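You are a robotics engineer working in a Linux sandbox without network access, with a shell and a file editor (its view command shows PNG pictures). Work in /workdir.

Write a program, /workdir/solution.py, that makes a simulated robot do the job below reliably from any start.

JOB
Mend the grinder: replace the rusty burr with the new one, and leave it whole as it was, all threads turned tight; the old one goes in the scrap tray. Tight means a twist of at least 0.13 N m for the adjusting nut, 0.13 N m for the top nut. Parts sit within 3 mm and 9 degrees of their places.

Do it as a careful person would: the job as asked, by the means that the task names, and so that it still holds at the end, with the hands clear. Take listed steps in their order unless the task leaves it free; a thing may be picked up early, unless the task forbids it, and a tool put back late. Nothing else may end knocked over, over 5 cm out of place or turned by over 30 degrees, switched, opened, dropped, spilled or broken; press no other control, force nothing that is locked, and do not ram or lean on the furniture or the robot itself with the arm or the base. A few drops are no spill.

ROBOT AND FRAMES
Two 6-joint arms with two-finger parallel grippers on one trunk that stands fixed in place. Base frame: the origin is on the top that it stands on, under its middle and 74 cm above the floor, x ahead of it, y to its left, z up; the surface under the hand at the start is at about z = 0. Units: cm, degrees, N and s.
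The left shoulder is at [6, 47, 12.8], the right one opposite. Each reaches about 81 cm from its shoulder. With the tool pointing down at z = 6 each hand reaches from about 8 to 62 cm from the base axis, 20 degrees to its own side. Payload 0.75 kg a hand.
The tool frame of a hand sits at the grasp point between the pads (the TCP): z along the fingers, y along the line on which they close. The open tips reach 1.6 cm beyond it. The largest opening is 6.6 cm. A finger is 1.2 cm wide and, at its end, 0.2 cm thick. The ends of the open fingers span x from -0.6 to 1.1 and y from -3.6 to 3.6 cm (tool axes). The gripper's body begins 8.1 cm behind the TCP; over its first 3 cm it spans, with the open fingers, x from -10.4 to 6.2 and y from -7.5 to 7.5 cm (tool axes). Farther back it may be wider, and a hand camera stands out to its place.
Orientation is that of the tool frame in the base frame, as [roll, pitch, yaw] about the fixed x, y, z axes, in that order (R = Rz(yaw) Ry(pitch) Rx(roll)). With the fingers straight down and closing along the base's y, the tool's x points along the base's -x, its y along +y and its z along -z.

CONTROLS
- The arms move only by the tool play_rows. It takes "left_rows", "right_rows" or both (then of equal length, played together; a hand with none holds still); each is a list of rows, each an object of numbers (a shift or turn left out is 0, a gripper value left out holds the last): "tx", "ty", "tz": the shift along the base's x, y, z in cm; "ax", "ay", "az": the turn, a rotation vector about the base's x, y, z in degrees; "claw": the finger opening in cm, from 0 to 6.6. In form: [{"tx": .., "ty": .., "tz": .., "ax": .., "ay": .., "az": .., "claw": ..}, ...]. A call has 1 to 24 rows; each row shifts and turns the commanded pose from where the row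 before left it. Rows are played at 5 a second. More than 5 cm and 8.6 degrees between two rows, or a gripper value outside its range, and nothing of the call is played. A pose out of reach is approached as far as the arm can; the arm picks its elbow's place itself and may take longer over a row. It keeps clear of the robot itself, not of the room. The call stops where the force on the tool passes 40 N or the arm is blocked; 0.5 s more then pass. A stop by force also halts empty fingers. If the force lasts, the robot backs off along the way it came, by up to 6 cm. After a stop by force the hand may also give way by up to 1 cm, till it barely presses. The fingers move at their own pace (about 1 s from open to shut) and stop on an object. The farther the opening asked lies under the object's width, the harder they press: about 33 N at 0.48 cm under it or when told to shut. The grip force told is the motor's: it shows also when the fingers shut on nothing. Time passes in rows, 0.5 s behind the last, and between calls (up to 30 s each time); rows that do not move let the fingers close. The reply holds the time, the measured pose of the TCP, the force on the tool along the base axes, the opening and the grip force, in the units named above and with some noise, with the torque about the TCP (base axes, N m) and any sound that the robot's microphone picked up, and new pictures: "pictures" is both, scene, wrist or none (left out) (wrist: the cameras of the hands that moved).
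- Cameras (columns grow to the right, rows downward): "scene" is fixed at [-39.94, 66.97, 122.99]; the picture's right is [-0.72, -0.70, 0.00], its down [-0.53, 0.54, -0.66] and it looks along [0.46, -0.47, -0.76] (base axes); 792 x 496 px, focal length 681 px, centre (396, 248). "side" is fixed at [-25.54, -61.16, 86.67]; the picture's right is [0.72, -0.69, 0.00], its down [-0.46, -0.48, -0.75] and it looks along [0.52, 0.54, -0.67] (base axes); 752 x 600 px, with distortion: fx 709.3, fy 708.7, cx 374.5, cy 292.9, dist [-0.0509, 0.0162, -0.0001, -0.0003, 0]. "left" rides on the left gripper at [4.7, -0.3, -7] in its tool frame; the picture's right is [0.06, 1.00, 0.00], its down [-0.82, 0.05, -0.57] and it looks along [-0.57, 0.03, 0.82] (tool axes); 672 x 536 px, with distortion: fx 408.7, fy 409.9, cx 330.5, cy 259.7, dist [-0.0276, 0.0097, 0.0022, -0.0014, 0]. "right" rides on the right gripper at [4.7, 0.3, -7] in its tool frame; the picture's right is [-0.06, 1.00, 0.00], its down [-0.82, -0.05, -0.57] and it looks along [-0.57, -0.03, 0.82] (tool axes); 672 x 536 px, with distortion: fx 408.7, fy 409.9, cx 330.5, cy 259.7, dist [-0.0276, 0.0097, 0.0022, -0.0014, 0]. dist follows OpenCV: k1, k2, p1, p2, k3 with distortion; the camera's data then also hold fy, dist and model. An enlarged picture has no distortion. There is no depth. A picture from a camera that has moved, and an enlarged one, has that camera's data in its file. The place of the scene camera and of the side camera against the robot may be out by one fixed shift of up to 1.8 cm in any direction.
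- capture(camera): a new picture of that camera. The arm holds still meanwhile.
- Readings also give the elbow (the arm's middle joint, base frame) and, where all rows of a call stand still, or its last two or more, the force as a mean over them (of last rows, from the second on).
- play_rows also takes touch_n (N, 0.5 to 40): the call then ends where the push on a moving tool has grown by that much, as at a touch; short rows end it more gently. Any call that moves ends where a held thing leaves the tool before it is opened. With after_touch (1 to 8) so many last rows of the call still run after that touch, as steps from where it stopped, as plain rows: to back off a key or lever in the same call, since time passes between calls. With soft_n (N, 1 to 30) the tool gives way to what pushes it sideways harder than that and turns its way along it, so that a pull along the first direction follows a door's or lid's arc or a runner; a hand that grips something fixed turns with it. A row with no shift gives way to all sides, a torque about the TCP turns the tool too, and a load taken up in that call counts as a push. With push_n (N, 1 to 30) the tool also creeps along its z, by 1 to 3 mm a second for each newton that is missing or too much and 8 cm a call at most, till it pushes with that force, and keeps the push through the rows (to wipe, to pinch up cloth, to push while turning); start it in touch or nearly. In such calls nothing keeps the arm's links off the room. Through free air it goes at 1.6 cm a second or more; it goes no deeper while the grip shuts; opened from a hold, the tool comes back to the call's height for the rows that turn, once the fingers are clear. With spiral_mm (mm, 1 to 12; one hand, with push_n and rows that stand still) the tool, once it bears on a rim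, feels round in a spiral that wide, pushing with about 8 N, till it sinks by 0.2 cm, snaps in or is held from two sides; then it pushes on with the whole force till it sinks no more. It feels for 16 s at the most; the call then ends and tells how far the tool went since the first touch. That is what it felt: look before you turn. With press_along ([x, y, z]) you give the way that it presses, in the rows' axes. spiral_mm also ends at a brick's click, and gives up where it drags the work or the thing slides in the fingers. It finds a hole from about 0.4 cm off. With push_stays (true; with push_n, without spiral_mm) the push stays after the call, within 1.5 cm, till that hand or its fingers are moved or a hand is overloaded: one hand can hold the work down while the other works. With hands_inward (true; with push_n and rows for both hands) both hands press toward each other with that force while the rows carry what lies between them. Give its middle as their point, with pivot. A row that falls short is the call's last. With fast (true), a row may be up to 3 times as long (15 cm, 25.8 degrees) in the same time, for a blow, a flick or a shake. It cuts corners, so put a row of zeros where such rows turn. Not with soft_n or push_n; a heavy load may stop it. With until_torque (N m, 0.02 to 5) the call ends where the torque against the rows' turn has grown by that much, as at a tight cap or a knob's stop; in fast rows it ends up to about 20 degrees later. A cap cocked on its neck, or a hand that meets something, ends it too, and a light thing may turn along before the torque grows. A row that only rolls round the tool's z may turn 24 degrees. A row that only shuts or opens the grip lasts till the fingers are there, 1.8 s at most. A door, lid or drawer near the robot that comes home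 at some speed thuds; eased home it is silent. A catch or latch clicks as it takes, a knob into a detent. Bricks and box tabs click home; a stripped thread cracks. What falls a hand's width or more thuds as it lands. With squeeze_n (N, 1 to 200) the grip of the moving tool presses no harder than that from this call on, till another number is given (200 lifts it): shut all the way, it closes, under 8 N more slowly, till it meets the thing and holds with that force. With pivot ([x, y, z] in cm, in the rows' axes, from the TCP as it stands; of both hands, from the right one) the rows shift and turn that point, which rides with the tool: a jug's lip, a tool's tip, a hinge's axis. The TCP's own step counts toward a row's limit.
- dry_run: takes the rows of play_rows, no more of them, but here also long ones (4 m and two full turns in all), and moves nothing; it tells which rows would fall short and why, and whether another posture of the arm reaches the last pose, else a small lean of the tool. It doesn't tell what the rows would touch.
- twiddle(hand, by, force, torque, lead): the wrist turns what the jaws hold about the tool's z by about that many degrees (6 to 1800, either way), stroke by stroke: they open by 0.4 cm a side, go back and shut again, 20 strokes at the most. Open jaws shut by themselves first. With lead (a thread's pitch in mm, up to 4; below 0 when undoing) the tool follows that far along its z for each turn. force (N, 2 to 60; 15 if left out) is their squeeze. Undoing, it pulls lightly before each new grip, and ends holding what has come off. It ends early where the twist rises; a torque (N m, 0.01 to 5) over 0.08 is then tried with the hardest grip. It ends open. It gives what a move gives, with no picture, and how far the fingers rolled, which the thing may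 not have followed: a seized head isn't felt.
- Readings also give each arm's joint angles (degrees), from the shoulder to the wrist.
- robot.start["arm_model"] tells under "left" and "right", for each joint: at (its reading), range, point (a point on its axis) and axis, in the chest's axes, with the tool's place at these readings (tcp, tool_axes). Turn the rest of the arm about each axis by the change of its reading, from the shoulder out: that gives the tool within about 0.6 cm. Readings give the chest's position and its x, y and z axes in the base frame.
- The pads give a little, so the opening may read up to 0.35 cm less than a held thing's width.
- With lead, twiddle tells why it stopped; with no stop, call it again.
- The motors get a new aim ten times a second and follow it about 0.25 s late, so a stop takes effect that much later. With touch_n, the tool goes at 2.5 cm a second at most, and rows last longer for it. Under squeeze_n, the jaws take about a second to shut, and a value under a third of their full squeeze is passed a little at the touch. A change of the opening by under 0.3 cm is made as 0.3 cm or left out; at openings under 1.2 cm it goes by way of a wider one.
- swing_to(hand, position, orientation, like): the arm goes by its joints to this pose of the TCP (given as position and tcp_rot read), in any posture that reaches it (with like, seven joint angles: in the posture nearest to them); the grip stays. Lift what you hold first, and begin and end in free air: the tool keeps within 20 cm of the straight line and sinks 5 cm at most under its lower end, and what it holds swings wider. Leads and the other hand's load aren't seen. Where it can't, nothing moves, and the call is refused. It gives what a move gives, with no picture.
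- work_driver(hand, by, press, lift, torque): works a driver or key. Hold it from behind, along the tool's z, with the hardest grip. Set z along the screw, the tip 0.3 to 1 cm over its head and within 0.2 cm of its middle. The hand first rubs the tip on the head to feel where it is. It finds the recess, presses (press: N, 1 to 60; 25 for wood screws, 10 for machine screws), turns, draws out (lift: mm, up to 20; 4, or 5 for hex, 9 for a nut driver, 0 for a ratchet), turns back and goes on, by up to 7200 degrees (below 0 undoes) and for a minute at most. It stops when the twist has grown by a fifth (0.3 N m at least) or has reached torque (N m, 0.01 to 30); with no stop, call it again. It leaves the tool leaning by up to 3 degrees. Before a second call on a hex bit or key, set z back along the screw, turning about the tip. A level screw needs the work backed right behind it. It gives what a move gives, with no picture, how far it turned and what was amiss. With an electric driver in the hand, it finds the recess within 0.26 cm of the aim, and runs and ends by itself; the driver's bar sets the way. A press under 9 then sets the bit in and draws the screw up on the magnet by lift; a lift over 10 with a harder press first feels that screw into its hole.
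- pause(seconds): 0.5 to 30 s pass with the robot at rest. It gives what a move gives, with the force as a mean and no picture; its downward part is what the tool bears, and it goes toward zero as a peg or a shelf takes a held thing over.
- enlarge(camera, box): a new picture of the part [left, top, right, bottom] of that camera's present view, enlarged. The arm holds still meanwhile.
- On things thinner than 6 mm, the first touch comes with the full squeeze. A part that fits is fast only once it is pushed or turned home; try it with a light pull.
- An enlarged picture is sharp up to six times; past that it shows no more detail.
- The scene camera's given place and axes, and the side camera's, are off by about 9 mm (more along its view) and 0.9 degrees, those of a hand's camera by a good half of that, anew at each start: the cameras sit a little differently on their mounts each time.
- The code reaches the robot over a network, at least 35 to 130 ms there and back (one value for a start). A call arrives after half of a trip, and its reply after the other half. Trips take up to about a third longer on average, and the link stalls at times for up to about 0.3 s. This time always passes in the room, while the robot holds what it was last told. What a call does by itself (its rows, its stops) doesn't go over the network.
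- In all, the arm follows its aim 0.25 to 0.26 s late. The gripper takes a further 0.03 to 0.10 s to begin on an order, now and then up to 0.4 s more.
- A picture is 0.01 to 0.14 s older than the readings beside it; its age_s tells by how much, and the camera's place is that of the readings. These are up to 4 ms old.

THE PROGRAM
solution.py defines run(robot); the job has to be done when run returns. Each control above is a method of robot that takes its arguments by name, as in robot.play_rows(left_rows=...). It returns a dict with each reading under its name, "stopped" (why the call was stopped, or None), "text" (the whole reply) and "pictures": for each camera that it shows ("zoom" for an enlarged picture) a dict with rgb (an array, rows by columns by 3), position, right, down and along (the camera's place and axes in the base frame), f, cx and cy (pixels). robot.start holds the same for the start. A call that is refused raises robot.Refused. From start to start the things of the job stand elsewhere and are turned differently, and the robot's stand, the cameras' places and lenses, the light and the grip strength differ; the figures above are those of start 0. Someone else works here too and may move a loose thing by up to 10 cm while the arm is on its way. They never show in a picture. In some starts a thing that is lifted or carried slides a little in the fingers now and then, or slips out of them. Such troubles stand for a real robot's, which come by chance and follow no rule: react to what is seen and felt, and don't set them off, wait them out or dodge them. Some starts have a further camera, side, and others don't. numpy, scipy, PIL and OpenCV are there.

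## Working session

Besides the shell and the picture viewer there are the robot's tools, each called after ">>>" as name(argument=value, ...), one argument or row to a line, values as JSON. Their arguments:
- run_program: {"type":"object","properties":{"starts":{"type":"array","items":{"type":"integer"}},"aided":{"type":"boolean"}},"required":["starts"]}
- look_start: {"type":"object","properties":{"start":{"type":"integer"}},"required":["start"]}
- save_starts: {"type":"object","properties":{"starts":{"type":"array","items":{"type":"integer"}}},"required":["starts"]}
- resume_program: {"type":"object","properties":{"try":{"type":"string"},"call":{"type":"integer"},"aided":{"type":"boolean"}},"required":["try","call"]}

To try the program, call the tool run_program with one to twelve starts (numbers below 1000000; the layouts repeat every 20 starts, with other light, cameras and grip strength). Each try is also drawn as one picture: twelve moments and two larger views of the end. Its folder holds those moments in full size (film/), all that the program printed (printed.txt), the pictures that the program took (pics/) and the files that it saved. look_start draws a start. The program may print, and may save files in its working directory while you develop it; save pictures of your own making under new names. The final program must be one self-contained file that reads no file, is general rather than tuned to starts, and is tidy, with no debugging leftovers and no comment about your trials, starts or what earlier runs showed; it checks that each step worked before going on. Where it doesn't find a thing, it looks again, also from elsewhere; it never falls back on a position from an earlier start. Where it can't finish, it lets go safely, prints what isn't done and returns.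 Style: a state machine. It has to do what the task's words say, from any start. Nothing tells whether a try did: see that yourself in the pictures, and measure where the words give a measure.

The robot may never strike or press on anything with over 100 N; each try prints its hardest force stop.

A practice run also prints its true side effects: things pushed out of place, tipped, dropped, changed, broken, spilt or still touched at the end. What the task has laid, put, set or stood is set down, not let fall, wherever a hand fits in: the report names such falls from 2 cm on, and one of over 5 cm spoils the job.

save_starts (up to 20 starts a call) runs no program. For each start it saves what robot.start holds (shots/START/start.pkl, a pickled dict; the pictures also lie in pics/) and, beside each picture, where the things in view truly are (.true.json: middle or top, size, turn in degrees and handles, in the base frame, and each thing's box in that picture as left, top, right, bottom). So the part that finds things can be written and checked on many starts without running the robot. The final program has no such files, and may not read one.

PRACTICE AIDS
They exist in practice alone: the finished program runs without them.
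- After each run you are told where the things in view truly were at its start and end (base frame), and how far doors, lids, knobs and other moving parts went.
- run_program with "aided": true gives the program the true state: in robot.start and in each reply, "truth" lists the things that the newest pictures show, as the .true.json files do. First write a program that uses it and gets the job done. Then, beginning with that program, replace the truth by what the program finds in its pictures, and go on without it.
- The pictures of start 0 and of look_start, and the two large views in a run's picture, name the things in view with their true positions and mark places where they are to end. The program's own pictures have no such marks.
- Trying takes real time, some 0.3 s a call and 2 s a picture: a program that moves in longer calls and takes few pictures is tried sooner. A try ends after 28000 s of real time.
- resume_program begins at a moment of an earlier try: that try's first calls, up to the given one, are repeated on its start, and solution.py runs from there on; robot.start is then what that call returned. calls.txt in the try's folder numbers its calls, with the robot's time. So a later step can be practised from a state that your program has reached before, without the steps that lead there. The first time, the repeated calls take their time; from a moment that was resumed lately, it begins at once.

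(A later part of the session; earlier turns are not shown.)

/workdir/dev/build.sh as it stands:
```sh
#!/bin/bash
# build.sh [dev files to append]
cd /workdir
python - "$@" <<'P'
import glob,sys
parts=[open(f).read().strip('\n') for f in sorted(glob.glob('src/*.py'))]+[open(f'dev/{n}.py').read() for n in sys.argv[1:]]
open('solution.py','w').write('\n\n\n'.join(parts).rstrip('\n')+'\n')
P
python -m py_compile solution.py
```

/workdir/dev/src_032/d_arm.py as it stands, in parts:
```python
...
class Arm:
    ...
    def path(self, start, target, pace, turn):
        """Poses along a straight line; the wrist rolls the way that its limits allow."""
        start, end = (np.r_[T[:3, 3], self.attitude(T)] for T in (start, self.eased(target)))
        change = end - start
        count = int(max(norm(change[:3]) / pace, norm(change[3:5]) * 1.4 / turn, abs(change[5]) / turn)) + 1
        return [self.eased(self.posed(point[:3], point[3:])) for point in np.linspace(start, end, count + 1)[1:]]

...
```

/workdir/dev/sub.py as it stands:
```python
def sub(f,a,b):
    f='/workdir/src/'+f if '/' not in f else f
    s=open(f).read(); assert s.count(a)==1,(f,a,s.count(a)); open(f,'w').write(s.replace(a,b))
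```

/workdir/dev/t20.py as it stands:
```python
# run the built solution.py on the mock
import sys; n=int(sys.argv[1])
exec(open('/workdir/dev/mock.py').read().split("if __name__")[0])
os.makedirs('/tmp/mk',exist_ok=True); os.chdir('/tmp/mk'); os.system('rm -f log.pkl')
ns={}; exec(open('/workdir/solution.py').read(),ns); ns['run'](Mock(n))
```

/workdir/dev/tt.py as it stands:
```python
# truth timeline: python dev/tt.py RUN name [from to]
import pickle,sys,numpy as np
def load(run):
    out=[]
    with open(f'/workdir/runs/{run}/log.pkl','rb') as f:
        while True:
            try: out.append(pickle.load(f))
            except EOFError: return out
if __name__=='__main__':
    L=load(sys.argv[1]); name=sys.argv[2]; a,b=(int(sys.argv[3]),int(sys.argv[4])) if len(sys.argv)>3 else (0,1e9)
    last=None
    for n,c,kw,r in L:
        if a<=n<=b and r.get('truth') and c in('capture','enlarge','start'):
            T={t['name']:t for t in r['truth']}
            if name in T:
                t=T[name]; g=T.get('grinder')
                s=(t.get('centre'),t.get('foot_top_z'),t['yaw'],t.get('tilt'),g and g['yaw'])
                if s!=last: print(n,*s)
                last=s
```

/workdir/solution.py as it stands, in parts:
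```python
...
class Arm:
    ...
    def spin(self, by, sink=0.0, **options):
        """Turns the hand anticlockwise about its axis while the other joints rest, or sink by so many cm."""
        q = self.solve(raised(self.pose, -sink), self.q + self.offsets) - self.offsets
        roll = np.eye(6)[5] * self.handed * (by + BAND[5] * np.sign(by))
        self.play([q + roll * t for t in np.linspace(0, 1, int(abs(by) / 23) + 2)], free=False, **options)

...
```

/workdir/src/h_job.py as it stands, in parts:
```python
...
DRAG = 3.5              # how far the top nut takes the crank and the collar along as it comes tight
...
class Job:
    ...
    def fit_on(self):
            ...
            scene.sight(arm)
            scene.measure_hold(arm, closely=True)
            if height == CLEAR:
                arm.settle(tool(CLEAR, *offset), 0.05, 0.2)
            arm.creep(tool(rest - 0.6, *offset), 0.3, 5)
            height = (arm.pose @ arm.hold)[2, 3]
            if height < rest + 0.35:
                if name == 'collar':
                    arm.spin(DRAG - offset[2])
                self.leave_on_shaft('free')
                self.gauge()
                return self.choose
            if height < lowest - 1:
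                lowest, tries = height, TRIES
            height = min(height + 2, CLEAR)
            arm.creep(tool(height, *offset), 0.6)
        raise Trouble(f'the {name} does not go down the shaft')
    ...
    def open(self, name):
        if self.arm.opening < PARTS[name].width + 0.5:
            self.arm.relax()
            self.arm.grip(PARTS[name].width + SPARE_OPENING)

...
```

```bash
cd /workdir && cat > dev/t49.py <<'P'
import sys,glob,os; sys.path.insert(0,'dev')
from tt import load
w=lambda a,p=360:(a+p/2)%p-p/2
for d in sorted(glob.glob('runs/%s_*'%sys.argv[1])):
    run=os.path.basename(d); L=load(run); out=[]
    for line in open(d+'/log.txt'):
        x=line.split()
        if x[2]=='==': state=x[3]; part=' '.join(x[4:])
        if x[2]=='--' and (state=='fit_on' and part in('collar','crank') or state=='screw_on' and part=='top nut' or state in('slacken','straighten')):
            T={t['name']:t for t in L[int(x[0])][3].get('truth') or []}
            g=T['grinder']['yaw']
            out.append('%s %s/%s'%((part if state=='fit_on' else state)[:3],'%d'%w(T['locking collar']['yaw']-g,90) if 'locking collar' in T else '?','%d'%w(T['grinder crank']['yaw']-g) if 'grinder crank' in T and part!='collar' else ''))
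    print(run[-3:],'  '.join(out))
P
python dev/t49.py 032
```

```text
700 
701 col 3/  cra 3/0  scr 0/-7  sla 0/-7  str 0/3  scr -5/-2
703 col 3/  cra 3/0  scr 0/-5  sla 0/-5  str 0/2  scr -4/-2
704 col 5/  cra 5/0  scr 2/-7  sla 2/-7  str 2/3  scr -1/-1
705 col 5/  cra 5/0  scr 3/-6  sla 3/-6  str 3/2  scr 0/-1
707 col 4/  cra 4/0  scr 0/-7  sla 0/-7  str 0/3  scr -3/0
708 col 4/  cra 4/0  scr 0/-7  sla 1/-7  str 1/3  scr -4/-2
710 col 3/  cra 3/0  scr 0/-7  sla 0/-7  str 0/3  scr -5/-2
712 col 4/  cra 4/0  scr 0/-7  sla 0/-6  str 0/4  scr -2/1
714 col 4/  cra 4/0  scr -4/-5  sla -4/-4  str -4/3  scr -7/-1
717 col 4/  cra 5/0  scr 2/-5  sla 2/-5  str 2/4  scr -2/0
719 col 4/  cra 4/0  scr 1/-7  sla 1/-7  str 1/2  scr -2/-2
```

```bash
cd /workdir && python - <<'P'
import sys; sys.path.insert(0,'dev')
from sub import sub
sub('h_job.py',"arm.spin(DRAG - offset[2])","arm.spin(1.5 * DRAG - offset[2])    # the top nut is done up once or twice")
P
grep -n "DROPS" dev/mock.py | cut -c1-220; bash dev/build.sh; python -m pyflakes solution.py 2>&1 | head; awk 'length>120' solution.py
```

```text
6:DROPS=eval(os.environ.get('DROPS','{}'))
74:                    if k in DROPS and a.pose[2,3]>24 and not s.axis(k):
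78:                        s.P[k]=upright(*xy,0,s.rng.uniform(0,360))@rolled(k,DROPS.pop(k)); s.held=None; a.opening=0; print('   dropped',k,xy)
python3.13: No module named pyflakes
```

```bash
cd /workdir && (DROPS="{'crank':86,'burr':98}" timeout 560 python dev/t20.py 0 > /tmp/m1.txt 2>&1 & DROPS="{'top nut':125,'rusty burr':98}" timeout 560 python dev/t20.py 9 > /tmp/m2.txt 2>&1; wait); tail -n 14 /tmp/m1.txt /tmp/m2.txt | cut -c1-160; bash dev/build.sh rec trace e_drop
```

```text
==> /tmp/m1.txt <==
   dropped crank [35.04 18.54]
Trouble: the left arm did not get through (left the tool).
Trouble: the crank is nowhere to be seen.
Trouble: the crank is nowhere to be seen.
Not done: the burr is not on the grinder; the crank is not on the grinder; the top nut is not on the grinder; the top nut is not tight; the rusty burr is not se

==> /tmp/m2.txt <==
Trouble: no hand can get at the top nut.
Trouble: no hand can get at the top nut.
Trouble: no hand can get at the top nut.
Trouble: no hand can get at the top nut.
Trouble: no hand can get at the top nut.
Trouble: no hand can get at the top nut.
Trouble: no hand can get at the top nut.
Trouble: no hand can get at the top nut.
Trouble: no hand can get at the top nut.
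Trouble: no hand can get at the top nut.
Trouble: no hand can get at the top nut.
Trouble: no hand can get at the top nut.
Trouble: no hand can get at the top nut.
Not done: the top nut is not on the grinder; the top nut is not tight.
```

```bash
cd /workdir && uniq -c /tmp/m2.txt | head -20 | cut -c1-140; sed -n 60,112p dev/mock.py | cut -c1-250
```

```text
      1    dropped top nut [ 8.6  42.73]
      1 Trouble: the left arm did not get through (left the tool).
      1    dropped rusty burr [  7.01 -20.94]
      1 Trouble: the left arm did not get through (left the tool).
      1    tipped rusty burr 26 tool tilt 42
      1 The adjusting nut is done up with 0.27 N m.
     18 Trouble: no hand can get at the top nut.
      1 Not done: the top nut is not on the grinder; the top nut is not tight.
                    for k,part in PARTS.items():
                        d=apply(inv(s.P[k]),p)
                        if norm(apply(a.pose,PADS)-apply(s.P[k],part.handle))<.4 if s.P[k][2,2]<.5 else norm(d[:2])<.8 and part.tips-.35<d[2]<part.tips+.5:
                            a.opening=part.width-.1; s.held=(a,k,inv(a.pose)@s.P[k])
                            if part.pitch and s.axis(k) and s.P[k][2,3]<part.seat+part.thread-.001: s.wind.setdefault(k,(s.P[k][2,3]-part.seat)/part.pitch*360)
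            if s.held and s.held[0] is a:
                k=s.held[1]; part=PARTS[k]; turn=wrap(facing(a.pose)-facing(before))
                if part.pitch and s.axis(k) and turn<-2 and s.P[k][2,3]<part.seat+part.thread+.05: s.wind.setdefault(k,part.thread/part.pitch*360)
                if k in s.wind:
                    s.wind[k]+=turn; s.tw=.04-.01*min(s.wind[k],0); s.P[k]=s.G@upright(0,0,part.seat+np.clip(s.wind[k]/360*part.pitch,0,part.thread))
                    if s.wind[k]>part.thread/part.pitch*360: del s.wind[k]; s.held=(a,k,inv(a.pose)@s.P[k])
                else:
                    P=a.pose@s.held[2]; s.P[k]=np.c_[P[:,:3],np.r_[P[:2,3],s.P[k][2:,3]]]; z=s.floor(k); d=z-P[2,3]
                    if P[2,2]<.99: d=(grounded(part.shape,P)-P)[2,3]
                    if k in DROPS and a.pose[2,3]>24 and not s.axis(k):
                        while True:
                            xy=s.G[:2,3]+s.rng.normal(0,14,2)
                            if xy[0]>0 and norm(xy-s.G[:2,3])>18 and norm(xy)>14 and xy[0]<38 and all(norm(xy-p[:2,3])>13 for p in s.P.values()): break
                        s.P[k]=upright(*xy,0,s.rng.uniform(0,360))@rolled(k,DROPS.pop(k)); s.held=None; a.opening=0; print('   dropped',k,xy)
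                        return s.reply(stopped='left the tool')
                    if d>0 and turn<8: a.f=50*d; a.q=a.solve(raised(a.pose,d),a.q+a.offsets)-a.offsets
                    s.P[k]=a.pose@s.held[2]
            B=a.balls(a.pose,a.opening); gap=(norm(B[:,None,:3]-s.leafpts,axis=2).min(1)-B[:,3]).min()
            if s.held and s.held[0] is a: gap=min(gap,cKDTree(s.leafpts).query(np.concatenate([x.points for x in placed(PARTS[s.held[1]].shape,s.P[s.held[1]])]))[0].min())
            if gap<1.5: s.warn('leaflet %d'%gap,a.pose[:3,3])
            C=[b.balls(b.pose,b.opening) for b in s.A.values() if b is not a][0]; gap=(norm(B[:,None,:3]-C[:,:3],axis=2)-B[:,3:]-C[:,3]).min()
            if gap<2: s.warn('arms %d'%gap,a.pose[:3,3])
        return s.reply()
    def dry_run(s,left_rows=None,right_rows=None):
        a=copy(s.A['left' if left_rows else 'right']); ok=all(s.step(a,w) for w in left_rows or right_rows)
        return dict(text='ok' if ok else 'would fall short')
    def swing_to(s,hand,**k): a=s.A[hand]; a.aim=a.q.copy(); a.cmd=a.forward(a.q); return s.reply()
    def capture(s,camera,box=None):
        a=s.A[camera]; k=1 if box is None else 672/(box[2]-box[0]); o=np.array(box[:2] if box else(0,0)); s.pics+=1
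        f=a.lens.f*k; c=(a.lens.centre+.5-o)*k; C=inv(a.camera); im=np.zeros((536,672,3),np.uint8); im[:]=PAINT['table']
        st={n:s.P[n][2,3] for n in sorted(PARTS,key=lambda n:s.P[n][2,3]) if s.axis(n)}; top=max([0]+[z+PARTS[n].height for n,z in st.items() if z<18.5])
        g=placed(BODY+shaft_above(0),s.G); cur=[]
        for n,z in st.items(): g+=placed(PARTS[n].shape,s.P[n])+(placed(shaft_above(z+PARTS[n].height),s.G) if n!='top nut' else [])
        bodies=[[s.leaf],placed(TRAY,s.P['tray'])]+[sorted(placed(PARTS[n].shape,s.P[n]),key=lambda x:x.points[:,2].max().round(3)) for n in PARTS if n not in st and s.P[n][2,3]<3]+[TRUNK[:2],g]
        bodies+=[placed(PARTS[n].shape,s.P[n]) for n in PARTS if n not in st and s.P[n][2,3]>=3]+[placed(fingers(a.opening),a.pose)]
        for b in bodies:
            for x in b:
                p=apply(C,x.points)
                if p[:,2].max()<.5: continue
                u=cv2.convexHull((f*p[:,:2]/np.maximum(p[:,2:],.3)+c-.5).clip(-2e4,2e4).astype(np.float32))[:,0]
                sh=dict(face=1.35,hole=.55,boss=1.3,plate=1.2,box=.8).get(x.name,1)
                cv2.fillConvexPoly(im,np.round(u*16).astype(np.int32),[min(255,v*sh) for v in PAINT[x.paint]],cv2.LINE_8,4)
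        im=cv2.GaussianBlur(im,(0,0),.8); R=a.forward(a.q)@a.nominal; s.last=im
        return s.reply(pictures={'zoom' if box else camera:dict(rgb=im,f=f,cx=c[0],cy=c[1],position=R[:3,3],right=R[:3,0],down=R[:3,1],along=R[:3,2])})
    def pause(s,seconds): s.t+=seconds; return s.reply()
    enlarge=capture
    def errors(s,k): return s.P[k]
if __name__=='__main__':
```

```bash
cd /workdir; ls; ls dev | head -100; wc -l src/*.py; cat dev/build.sh; cat dev/e_drop.py
```

```text
__pycache__
dev
pics
runs
shots
solution.py
src
src_old
start0
v
allmock.sh
base0.py
base1.py
base2.py
base3.py
build.sh
cs.py
dr.py
e1.py
e10.py
e11.py
e12.py
e13.py
e14.py
e2.py
e3.py
e4.py
e5.py
e6.py
e7.py
e8.py
e9.py
e_crank.py
e_drop.py
e_probe.py
fing.py
fing2.py
fric.py
fric2.py
g.pkl
gm.py
h.py
harv.py
harv2.py
hsurvey.py
kin.py
ld.py
lg.sh
mk.sh
mock.py
ms.sh
plot.py
poses.pkl
pp.py
pv.py
rec.py
rp.py
shape.py
shape2.py
sheet.py
sol_022.py
sol_024.py
sol_030.py
src_023
src_024
src_025
src_026
src_027
src_029
src_030
src_032
sub.py
t1.py
t10.py
t11.py
t12.py
t13.py
t14.py
t15.py
t16.py
t17.py
t18.py
t19.py
t2.py
t20.py
t21.py
t22.py
t23.py
t24.py
t25.py
t26.py
t27.py
t28.py
t29.py
t3.py
t30.py
t31.py
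t32.py
t33.py
t34.py
t35.py
t36.py
t37.py
t38.py
t4.py
t40.py
t41.py
t42.py
t43.py
t44.py
   99 src/a_geom.py
  151 src/b_model.py
  281 src/c_vision.py
  318 src/d_arm.py
   63 src/e_calib.py
  362 src/f_scene.py
  152 src/g_plan.py
  519 src/h_job.py
 1945 total
#!/bin/bash
# build.sh [dev files to append]
cd /workdir
python - "$@" <<'P'
import glob,sys
parts=[open(f).read().strip('\n') for f in sorted(glob.glob('src/*.py'))]+[open(f'dev/{n}.py').read() for n in sys.argv[1:]]
open('solution.py','w').write('\n\n\n'.join(parts).rstrip('\n')+'\n')
P
python -m py_compile solution.py
# ---- dev experiment: lay parts on their sides and practise standing them up
class DropJob(Job):
    def __init__(s,robot):
        super().__init__(robot); s.rng=np.random.default_rng(int(abs(robot.start['left_position'][0])*1000+abs(robot.start['right_position'][1])*100))
        s.ex='burr'; s.stage=0; s.result=[]
    @property
    def due(s): return s.ex
    def next(s,how):
        s.result.append((s.ex,how)); _log('##',how,s.ex,_truth(s.ex))
        s.ex={'burr':'top nut','top nut':'crank','crank':None}[s.ex]; s.stage=0; s.troubles=0
        return s.choose
    def finish(s): print(s.result)
    def choose(s):
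        sc=s.scene
        if s.ex is None: return s.finish
        if s.troubles>8:
            if sc.held: print(s.result,'stuck'); return None
            sc.forget(s.ex); return s.next('FAILED')
        if sc.missing or sc.held or s.ex in sc.stack: return super().choose()
        return s.pick_up
    def carry(s):
        sc=s.scene; name=sc.held; arm=s.use(next(a for a in s.arms if a.hold is not None))
        if arm.pose[2,3]<20: arm.glide(raised(arm.pose,TRAVEL-arm.pose[2,3]))
        if s.stage>=2:
            if crosswise(arm.hold): return s.park
            s.park(); return s.next('OK')
        pl=Planner(sc,name); spots=lattice(MIDDLE,40,2); tree=cKDTree(sc.obstacles()[:,:2])
        spots=spots[(np.minimum(tree.query(spots)[0],sc.room_at(spots))>(11 if name=='crank' else 7))&(spots[:,0]>8)&(norm(spots-arm.shoulder[:2],axis=1)<48)]
        for k in range(400):
            at=spots[s.rng.integers(len(spots))]
            if crosswise(arm.hold):
                lean=min(np.arange(-30,43),key=lambda l:abs((pointing_down((0,0,0),0,l)@arm.hold)[2,2]))
                R=pointing_down((0,0,0),s.rng.uniform(0,360),lean)
            else: R=arm.posed((*at,0),np.r_[68*heading(-90+s.rng.uniform(-30,30)),s.rng.choice([-90,90]) if name=='crank' else 0]); R[:3,3]=0
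            pose=grounded(PARTS[name].shape,shifted(R@arm.hold,(*at,0))); T=pose@inv(arm.hold)
            T=raised(T,.3 if crosswise(arm.hold) else max(.5,(9.5 if name=='crank' else 6.5)-T[2,3]))
            b=arm.balls(T,5); low=b[b[:,2]-b[:,3]<22]
            if arm.spare(T)>3 and abs(arm.attitude(T)[2])<160 and (tree.query(low[:,:2])[0]-low[:,3]).min()>1 and sc.room_at(low).min()>3 and arm.allows(T): break
        else: s.stage+=1; _log('## no spot'); return s.choose
        arm.travel(raised(T,3)); arm.glide(T,1); name,pose=sc.let_go(arm); sc.lose(name,pose); s.stage+=1; s.troubles=0
        _log('## laid',name,at,'tilt %.0f'%np.degrees(np.arccos(pose[2,2])))
        arm.grip(6.6); arm.glide(raised(arm.pose,6))
        return s.choose
def run(robot):
    _T.f=open('log.txt','w'); _T.job=DropJob(Rec(robot)); _T.job.run()
```

```bash
cd /workdir; cat src/h_job.py
```

```text
# ---------------------------------------------------------------- the job

STROKE = 160.0          # how far the hand rolls to either side when it turns a nut
TIGHT = 0.16            # N m that a nut has to bear at least: what is asked, and the doubt in the readings
ASKEW = 3.0             # how far the crank may stand turned on its shaft
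DRAG = 3.5              # how far the top nut takes the crank and the collar along as it comes tight
OVER_GRINDER = 20.6     # fingertips at this height are clear of the whole grinder
OVER_TABLE = 5.5        # and at this height of all that lies on the table
MOST_STEPS, MOST_TROUBLES = 300, 20
SEARCH_ROUND = [(10, 22), (10, -22), (36, 28), (32, 0), (36, -28)]

# Where a part is tried, one after the other, against the place at which the shaft is seen: x, y and yaw.
TRIES = [(0, 0, 0), *[(*(0.07 * heading(a)), 0) for a in (0, 180, 60, 240, 120, 300)], (0, 0, 4), (0, 0, -4),
         *[(*(0.14 * heading(a)), 0) for a in (30, 210, 90, 270, 150, 330)]]


class Job:
    """A state machine: every state does one step, checks it and returns the next state."""

    def __init__(self, robot):
        self.robot = robot
        self.arms = [Arm(robot, side) for side in ('left', 'right')]
        self.scene = Scene(self.arms)
        self.nuts = {name: 'tight' for name, part in PARTS.items() if part.pitch}   # or 'running', or 'free'
        self.parked = set()
        self.crank_checks = 3
        self.troubles = 0

    def run(self):
        state = self.survey
        for _ in range(MOST_STEPS):
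            try:
                state = state()
            except Exception as trouble:    # whatever it is, the hand has to be got free
                self.report(trouble)
                state = self.recover
            if state is None:
                return
            if self.troubles > MOST_TROUBLES:
                break
        self.give_up()

    def report(self, trouble):
        print(f'Trouble: {trouble}.')
        self.troubles += 1

    @property
    def due(self):
        """The part that is to be brought to its place next, once the rusty burr is out."""
        if 'rusty burr' in self.scene.stack:
            return None
        return ['burr', *UPPER_PARTS, None][len(self.scene.stack)] if self.scene.scrapped else 'rusty burr'

    @property
    def holder(self):
        return next(arm for arm in self.arms if arm.hold is not None)

    # ---- states: finding out and deciding

    def survey(self):
        """Finds the grinder, the tray, the new burr and the bare table, and learns the arms' errors."""
        scene = self.scene = Scene(self.arms)
        x, y, turn = ((13, 24, 0), (20, 21, 25), (11, 30, 12))[self.troubles % 3]
        shots = []
        for arm in self.arms:
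            self.arm, side = arm, np.sign(arm.shoulder[1])
            for yaw in (-130, -60, 10):
                arm.travel(pointing_down((x, y * side, 30), (yaw + turn) * side))
                shots.append(scene.shoot(arm))
            scene.fit_mount(arm, shots[-3:])
        fixed = [View(picture) for name, picture in self.robot.start['pictures'].items() if name in ('scene', 'side')]
        scene.guess_grinder([(shot.view, shot.camera) for shot in shots] + [(view, view.read) for view in fixed])
        worker, close = scene.nearest(scene.grinder), []
        for arm in sorted(self.arms, key=lambda arm: arm is worker):
            self.use(arm)
            for _ in self.look_round(scene.grinder, TRAVEL):
                close.append(scene.calibrate(arm, first=not close))
        if not close:
            raise Trouble('no hand can get a look at the grinder')
        scene.find_crank(close)
        scene.chart(close + shots)
        for name in ('tray', 'burr'):
            any(scene.spot(name, shot, BETWEEN, THINGS[name].sure) for shot in close + shots)
        return self.choose

    def choose(self):
        scene, top = self.scene, self.scene.top
        if scene.missing:
            return self.search
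        if scene.held:
            return self.carry
        if 'rusty burr' in scene.stack or top and scene.stack[top] > PARTS[top].seat + PARTS[top].thread + 0.3:
            return self.lift_off if self.nuts.get(top, 'free') == 'free' else self.unscrew
        if self.nuts.get(top, 'tight') != 'tight':
            return self.screw_on
        if self.due:
            return self.pick_up
        return self.check_crank if self.crank_checks else self.inspect

    def carry(self):
        """Decides whether the held part goes to its place or on the table."""
        name, arm = self.scene.held, self.use(self.holder)
        if name != self.due:
            return self.park
        limit = np.inf if name in self.parked or arm is self.finisher(name) else DETOUR
        if Planner(self.scene, name).goal(arm, arm.hold)[0] >= limit:
            return self.park
        return self.scrap if name == 'rusty burr' else self.fit_on

    def search(self):
        """Looks for a missing thing, first where it was last and then all over the table."""
        scene = self.scene
        name = max(scene.missing)
        last = scene.lying[name][:2, 3]
        places = [place for place in SEARCH_ROUND if scene.room_at(place)[0] > 0]
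        for place in [last, *sorted(places, key=lambda place: norm(place - last))]:
            arm = self.use(scene.nearest(upright(*place)))
            for _ in self.look_round(upright(*place), TRAVEL + 5, first=self.troubles):
                if scene.seek(arm, name):
                    return self.choose
        self.troubles += MOST_TROUBLES // 2
        raise Trouble(f'the {name} is nowhere to be seen')

    def inspect(self):
        """Makes sure that the rusty burr is still in the tray."""
        scene = self.scene
        arm = self.use(scene.nearest(scene.lying['tray']))
        next(self.look_round(scene.lying['tray'], TRAVEL), None)
        for name in ('tray', 'rusty burr'):
            scene.locate(arm, name)
        return self.finish if scene.scrapped else self.choose

    # ---- states: at the grinder

    def unscrew(self):
        """Undoes the nut on top, till two strokes have begun at the very end of its thread."""
        name, part = self.scene.top, PARTS[self.scene.top]
        arm, rise, last_strokes = self.reach_round_nut(), part.pitch * STROKE / 180, 0
        self.nuts[name] = 'running'
        for _ in range(int(part.thread / rise) + 4):
            self.regrip(-STROKE)
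            left = part.seat + part.thread - self.scene.stack[name]
            arm.spin(2 * STROKE, sink=-np.clip(left, 0, rise))
            last_strokes += left < 0.12
            if last_strokes == 2:
                break
        self.open(name)
        arm.spin(-arm.roll)
        self.nuts[name] = 'free'
        return self.choose

    def lift_off(self):
        """Draws the top part off the shaft, watching that the grinder stays on the table."""
        scene, name = self.scene, self.scene.top
        arm = self.use(scene.nearest(scene.grinder))
        self.reach_round(Planner(scene, name).lift_off(arm))
        self.close(name)
        start, way = arm.pose, CLEAR + 0.5 - scene.stack[name]
        scene.take(arm, name, scene.on_shaft(scene.stack[name]))
        for rise in np.linspace(0.8, way, int(way / 3) + 2):
            if not arm.creep(raised(start, rise), 0.5, 15) or scene.rise(arm, rise) > 0.4:
                arm.creep(start, 0.4, 5)
                self.leave_on_shaft('running')
                raise Trouble(f'the {name} does not come off')
        scene.measure_hold(arm)
        return self.choose

    def fit_on(self):
        """Slides the held part down the shaft, trying a little to the side where it catches."""
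        scene, arm, name = self.scene, self.arm, self.scene.held
        rest = PARTS[name].seat + PARTS[name].thread
        yaw = Planner(scene, name).goal(arm, arm.hold)[1]

        def tool(z, x=0, y=0, turn=0):
            return scene.on_shaft(z, yaw) @ upright(x, y, 0, turn) @ inv(arm.hold)

        arm.travel(scene.open_view(arm, tool(CLEAR + 2), grinder_shape(scene.stack), scene.grinder))
        scene.sight(arm, afresh=True)
        if not scene.measure_hold(arm) and name in self.nuts:
            self.report(f'the {name} is not to be made out in the fingers, and is taken anew')
            return self.park
        arm.travel(tool(CLEAR + 0.5))
        arm.settle(tool(CLEAR), 0.15)
        height, lowest, tries = CLEAR, CLEAR, TRIES
        while tries:
            offset, *tries = tries
            scene.sight(arm)
            scene.measure_hold(arm, closely=True)
            if height == CLEAR:
                arm.settle(tool(CLEAR, *offset), 0.05, 0.2)
            arm.creep(tool(rest - 0.6, *offset), 0.3, 5)
            height = (arm.pose @ arm.hold)[2, 3]
            if height < rest + 0.35:
                if name == 'collar':
                    arm.spin(1.5 * DRAG - offset[2])    # the top nut is done up once or twice
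                self.leave_on_shaft('free')
                self.gauge()
                return self.choose
            if height < lowest - 1:
                lowest, tries = height, TRIES
            height = min(height + 2, CLEAR)
            arm.creep(tool(height, *offset), 0.6)
        raise Trouble(f'the {name} does not go down the shaft')

    def screw_on(self):
        """Runs the nut on top down in whole strokes, and the last of the way in short steps till it is tight."""
        name, part = self.scene.top, PARTS[self.scene.top]
        arm, idle = self.reach_round_nut(), []
        for _ in range(5):
            arm.spin_on(-8)
            idle.append(arm.twist)
        for stroke in range(int(part.thread / part.pitch) + 8):
            self.regrip(STROKE)
            self.nuts[name], gap = 'running', self.scene.stack[name] - part.seat
            if stroke == 3 and gap > part.thread - part.pitch:
                break
            if gap > 1.3 * part.pitch + 0.1:
                arm.spin(-2 * STROKE, sink=0.3, until_torque=0.3)
            elif twist := self.tighten(np.median(idle)):
                self.open(name)
                self.gauge()
                if self.scene.stack[name] > part.seat + 0.2:
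                    break
                print(f'The {name} is done up with {twist:.2f} N m.')
                self.nuts[name] = 'tight'
                return self.choose
        self.report(f'the {name} does not run down its thread, and is put on anew')
        self.open(name)
        return self.refit_nut

    def refit_nut(self):
        self.unscrew()
        return self.lift_off

    def check_crank(self):
        """Looks whether the top nut has dragged the crank round by its play on the shaft."""
        self.crank_checks -= 1
        self.face_knob()
        if abs(self.scene.crank_turn(self.arm)) > ASKEW:
            return self.slacken
        self.crank_checks = 0
        return self.choose

    def slacken(self):
        """Backs the top nut off till the crank can be moved."""
        arm = self.reach_round_nut()
        self.nuts['top nut'] = 'running'
        self.close('top nut')
        arm.spin(60)
        self.open('top nut')
        return self.straighten

    def straighten(self):
        """Narrows the fingers round the knob's right place, less what the top nut will drag it again."""
        scene, crank, hold = self.scene, PARTS['crank'], self.face_knob()
        arm = self.arm
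        scene.sight(arm)
        tool = scene.on_shaft(crank.seat, DRAG) @ inv(hold)
        arm.travel(raised(tool, 2.5))
        if not arm.creep(raised(tool, 0.3), 0.8, 8):
            raise Trouble('the fingers do not get round the knob')
        arm.settle(tool, 0.08)
        for opening in (4, 3.3, crank.width + 0.1, 6):
            arm.grip(opening)
        return self.choose

    # ---- states: on the table

    def park(self):
        """Puts the held part down on bare table, within reach of the arm that is to carry it on.

        A part that has been picked up from its side is put down so nearly upright that it settles on its foot."""
        scene, arm, name = self.scene, self.arm, self.scene.held
        poses = Planner(scene, name).parkings(arm, arm.hold, self.finisher(name) if name == self.due else None)
        pose = next((pose for pose in poses[:15] if arm.allows(pose @ inv(arm.hold))), None)
        if pose is None:
            raise Trouble(f'there is no room for the {name}')
        self.set_down(pose)
        self.parked.add(name)
        return self.choose

    def scrap(self):
        """Stands the rusty burr in the middle of the tray."""
        scene, arm = self.scene, self.arm
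        yaw = Planner(scene, scene.held).goal(arm, arm.hold)[1]
        above = upright(*scene.lying['tray'][:2, 3], CLEAR + 2, yaw) @ inv(arm.hold)
        arm.travel(scene.open_view(arm, above, TRAY, scene.lying['tray']))
        if scene.locate(arm, 'tray'):
            self.set_down(upright(*scene.lying['tray'][:2, 3], TRAY_FLOOR, yaw))
        return self.choose

    def pick_up(self):
        """Takes the part that is due from the table."""
        scene, name, part = self.scene, self.due, PARTS[self.due]
        planner = Planner(scene, name)
        options = planner.pick_ups(self.arms, np.inf) * (name in self.parked) or planner.pick_ups(self.arms, DETOUR)

        def tool(tips=part.tips):
            return raised(scene.pose_of(name), tips - part.tips) @ inv(hold)

        for arm, hold in options[:60]:
            if self.use(arm).allows(tool()):
                break
        else:
            scene.missing.add(name)
            raise Trouble(f'no hand can get at the {name}')
        arm.grip(part.width + SPARE_OPENING)
        arm.travel(tool(OVER_TABLE))
        if not scene.locate(arm, name):
            return self.pick_up
        arm.settle(tool(max(part.height, 2) + 0.8), 0.15, 0.3)
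        if not arm.creep(tool(part.tips + 0.4), 0.6, 6):
            raise Trouble(f'the fingers do not get round the {name}')
        if not scene.locate(arm, name):
            raise Trouble(f'the {name} has moved')
        arm.settle(tool(), 0.08, 0.08)
        self.close(name)
        scene.take(arm, name, scene.pose_of(name))
        arm.glide(raised(arm.pose, 3), 1)
        scene.measure_hold(arm)
        return self.choose

    # ---- states: after trouble, and at the end

    def recover(self):
        """Gets the hand free and finds out what it still holds."""
        scene, arm = self.scene, self.arm
        arm.anchor()
        scene.mishaps.append(arm.pose)
        if scene.held and not arm.grips(PARTS[scene.held].width):
            scene.lose(*scene.let_go(arm))
        if not scene.held:
            arm.grip(max(arm.opening + SPARE_OPENING, 4.2))
        if arm.pose[2, 3] < TRAVEL - 2:
            arm.creep(raised(arm.pose, TRAVEL - 2 - arm.pose[2, 3]), 1)
        return self.survey if scene.room is None else self.take_stock

    def take_stock(self):
        """Finds the grinder again and what is on top of its shaft."""
        scene = self.scene
        arm = self.use(min(self.arms, key=lambda arm: (arm.hold is not None, arm is not scene.nearest(scene.grinder))))
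        for name in scene.missing - {'tray'}:
            if norm((scene.lying[name] - scene.grinder)[:2, 3]) < 3:
                scene.put_on(name, PARTS[name].seat + PARTS[name].thread)
        for _ in self.look_round(scene.grinder, TRAVEL, first=self.troubles):
            scene.sight(arm, unsure=scene.top, afresh=True)
            if not scene.top or scene.gauge(arm):
                return self.choose
        if scene.top:
            scene.lose(scene.top, scene.grinder)
        return self.choose

    def finish(self):
        for arm in self.arms:
            self.retire(arm)
        print('The grinder is whole with its new burr, both nuts are tight, and the rusty burr is in the tray.')

    def give_up(self):
        """Sets down what is held, or else puts it back on the shaft, and tells what is left to do."""
        scene = self.scene
        for put_away in (self.park, self.park, self.fit_on, self.park):
            with suppress(Exception):
                self.recover()
                if not scene.held:
                    break
                self.use(self.holder)
                put_away()
        for arm in self.arms:
            with suppress(Exception):
                self.retire(arm)
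        undone = [f'the {name} is not on the grinder' for name in ['burr', *UPPER_PARTS] if name not in scene.stack]
        undone += [f'the {name} is not tight' for name, state in self.nuts.items() if state != 'tight']
        undone += ['the rusty burr is not seen in the tray'] * (not scene.scrapped)
        print('Not done: ' + '; '.join(undone or ['the last look over the work']) + '.')

    # ---- moves that the states share

    def finisher(self, name):
        """The arm that is nearest to where the part is to end."""
        return self.scene.nearest(self.scene.lying['tray'] if name == 'rusty burr' else self.scene.grinder)

    def retire(self, arm):
        self.arm = arm
        rest = pointing_down((25, 42 * np.sign(arm.shoulder[1]), TRAVEL + 6), 0)
        if norm((arm.pose - rest)[:3, 3]) > 4:
            arm.travel(rest)

    def use(self, arm):
        """Takes the other arm out of this one's way."""
        self.retire(next(other for other in self.arms if other is not arm))
        self.arm = arm
        return arm

    def look_round(self, pose, height, first=0):
        """Takes the hand to one vantage point after another from which its camera shows that place."""
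        arm, place = self.arm, pose[:2, 3]
        outward, beyond = arm.outward(place), max(0, norm(place - arm.shoulder[:2]) - 55)
        for roll, back, over in np.roll([(0, 8, 3), (-70, 5, 0), (70, 5, 0)], -first, 0):
            yaw = outward + roll / (1 + beyond / 5)
            vantage = pointing_down((*(place - back * heading(yaw) - beyond * heading(outward)), height + over), yaw)
            if arm.allows(vantage):
                arm.travel(vantage)
                yield vantage

    def face_knob(self):
        """Takes a hand over the fitted crank, and gives a hold with a finger on either side of its knob."""
        scene = self.scene
        for arm, hold in Planner(scene, 'crank').knob_holds(scene.nearest(scene.grinder)):
            tool = scene.on_shaft(PARTS['crank'].seat) @ inv(hold)
            yaw = facing(tool)
            vantage = pointing_down(apply(scene.grinder, (4, 0, TRAVEL)) - (*(5 * heading(yaw)), 0), yaw)
            if self.use(arm).allows(vantage) and arm.allows(tool):
                arm.grip(6)
                arm.travel(vantage)
                return hold
        raise Trouble('no hand can get at the knob')

    def gauge(self):
        """Measures the height of the top part, which has to be on the shaft."""
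        if not self.scene.gauge(self.arm):
            raise Trouble(f'the {self.scene.top} is not to be seen on the shaft')

    def reach_round(self, hold):
        """Brings the open fingers round the top part, so that they would hold it like that."""
        scene, arm, name = self.scene, self.arm, self.scene.top

        def tool(tips=0.0):
            return scene.on_shaft(max(scene.stack[name], tips - PARTS[name].tips)) @ inv(hold)

        arm.grip(PARTS[name].width + SPARE_OPENING)
        if np.any(arm.miss(tool()) > (0.5, 0.5, 60)):
            arm.travel(tool(OVER_GRINDER + 0.6))
            scene.sight(arm, unsure=None if name == 'cover' else name, afresh=True)
            arm.travel(tool(OVER_GRINDER))
            arm.settle(tool(OVER_GRINDER), 0.15, 0.3)
            if not arm.creep(raised(tool(), 0.3), 0.8, 8):
                raise Trouble(f'the fingers do not get round the {name}')
        else:
            arm.spin(wrap(facing(tool()) - facing(arm.pose)))
        self.gauge()
        arm.settle(tool(), 0.07, 0.1)

    def on_axis(self, yaw):
        """The tool pose for turning the nut on top."""
        scene = self.scene
        return pointing_down(scene.on_shaft(scene.stack[scene.top] + PARTS[scene.top].tips + TIPS)[:3, 3], yaw)

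    def reach_round_nut(self):
        scene = self.scene
        arm = self.use(scene.nearest(scene.grinder))
        self.reach_round(inv(self.on_axis(arm.outward(scene.grinder[:2, 3]))) @ scene.on_shaft(scene.stack[scene.top]))
        return arm

    def regrip(self, roll):
        """Lets go of the nut, rolls the wrist to that side and grips the nut again, right on the wrist's axis."""
        arm, name = self.arm, self.scene.top
        self.open(name)
        arm.spin(roll - arm.roll)
        self.gauge()
        arm.settle(self.on_axis(facing(arm.pose)), 0.07)
        self.close(name)

    def tighten(self, idle):
        """One stroke in short steps, till the twist is that of the nut, or stops growing because something slips.

        Gives the twist, less that of the empty hand, if it shows the nut to be tight."""
        arm, part, twists = self.arm, PARTS[self.scene.top], [0.1]
        arm.spin(0, sink=0.3 + part.pitch)
        while arm.roll > -STROKE:
            arm.spin_on(-3 if max(twists[-3:]) > 0.08 else -8)
            twists.append((arm.steady_twist() if arm.twist - idle > 0.12 else arm.twist) - idle)
            if twists[-1] > part.twist or min(twists[-5:]) > TIGHT:
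                return max(twists)
            if twists[-1] < max(twists) - 0.05 > 0.1:
                break
        return max(twists) if max(twists) > TIGHT + 0.05 else None

    def close(self, name):
        self.arm.grip(0)
        if not self.arm.grips(PARTS[name].width):
            raise Trouble(f'the fingers have not closed on the {name}')

    def open(self, name):
        if self.arm.opening < PARTS[name].width + 0.5:
            self.arm.relax()
            self.arm.grip(PARTS[name].width + SPARE_OPENING)

    def leave_on_shaft(self, thread):
        """Lets go of the held part on the shaft; a nut is then in that state."""
        name, pose = self.scene.let_go(self.arm)
        self.scene.put_on(name, pose[2, 3])
        if name in self.nuts:
            self.nuts[name] = thread
        self.open(name)

    def set_down(self, pose):
        """Lowers the held part till it is felt to stand, lets go, and sees where it is."""
        scene, arm, name = self.scene, self.arm, self.scene.held
        arm.travel(raised(pose, OVER_TABLE - 1) @ inv(arm.hold))
        scene.measure_hold(arm)
        arm.settle(raised(pose, 1.8) @ inv(arm.hold), 0.25, 0.3)
        arm.creep(raised(pose, -1.2) @ inv(arm.hold), 0.3, 5)
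        if (arm.pose @ arm.hold - pose)[2, 3] > 0.65:
            scene.bar(pose[:2, 3])
            raise Trouble(f'something is in the way of the {name}')
        scene.lying[name] = levelled(scene.let_go(arm)[1])
        self.open(name)
        arm.creep(raised(arm.pose, max(PARTS[name].height - PARTS[name].tips + 1, 2.5)), 1.2)
        if pose[2, 2] > 0.999:
            scene.locate(arm, name)
        else:
            scene.lose(name, pose)
            scene.mishaps.append(arm.pose)      # should it fall back, it is tipped up elsewhere next
            self.troubles += 1


def run(robot):
    Job(robot).run()
```

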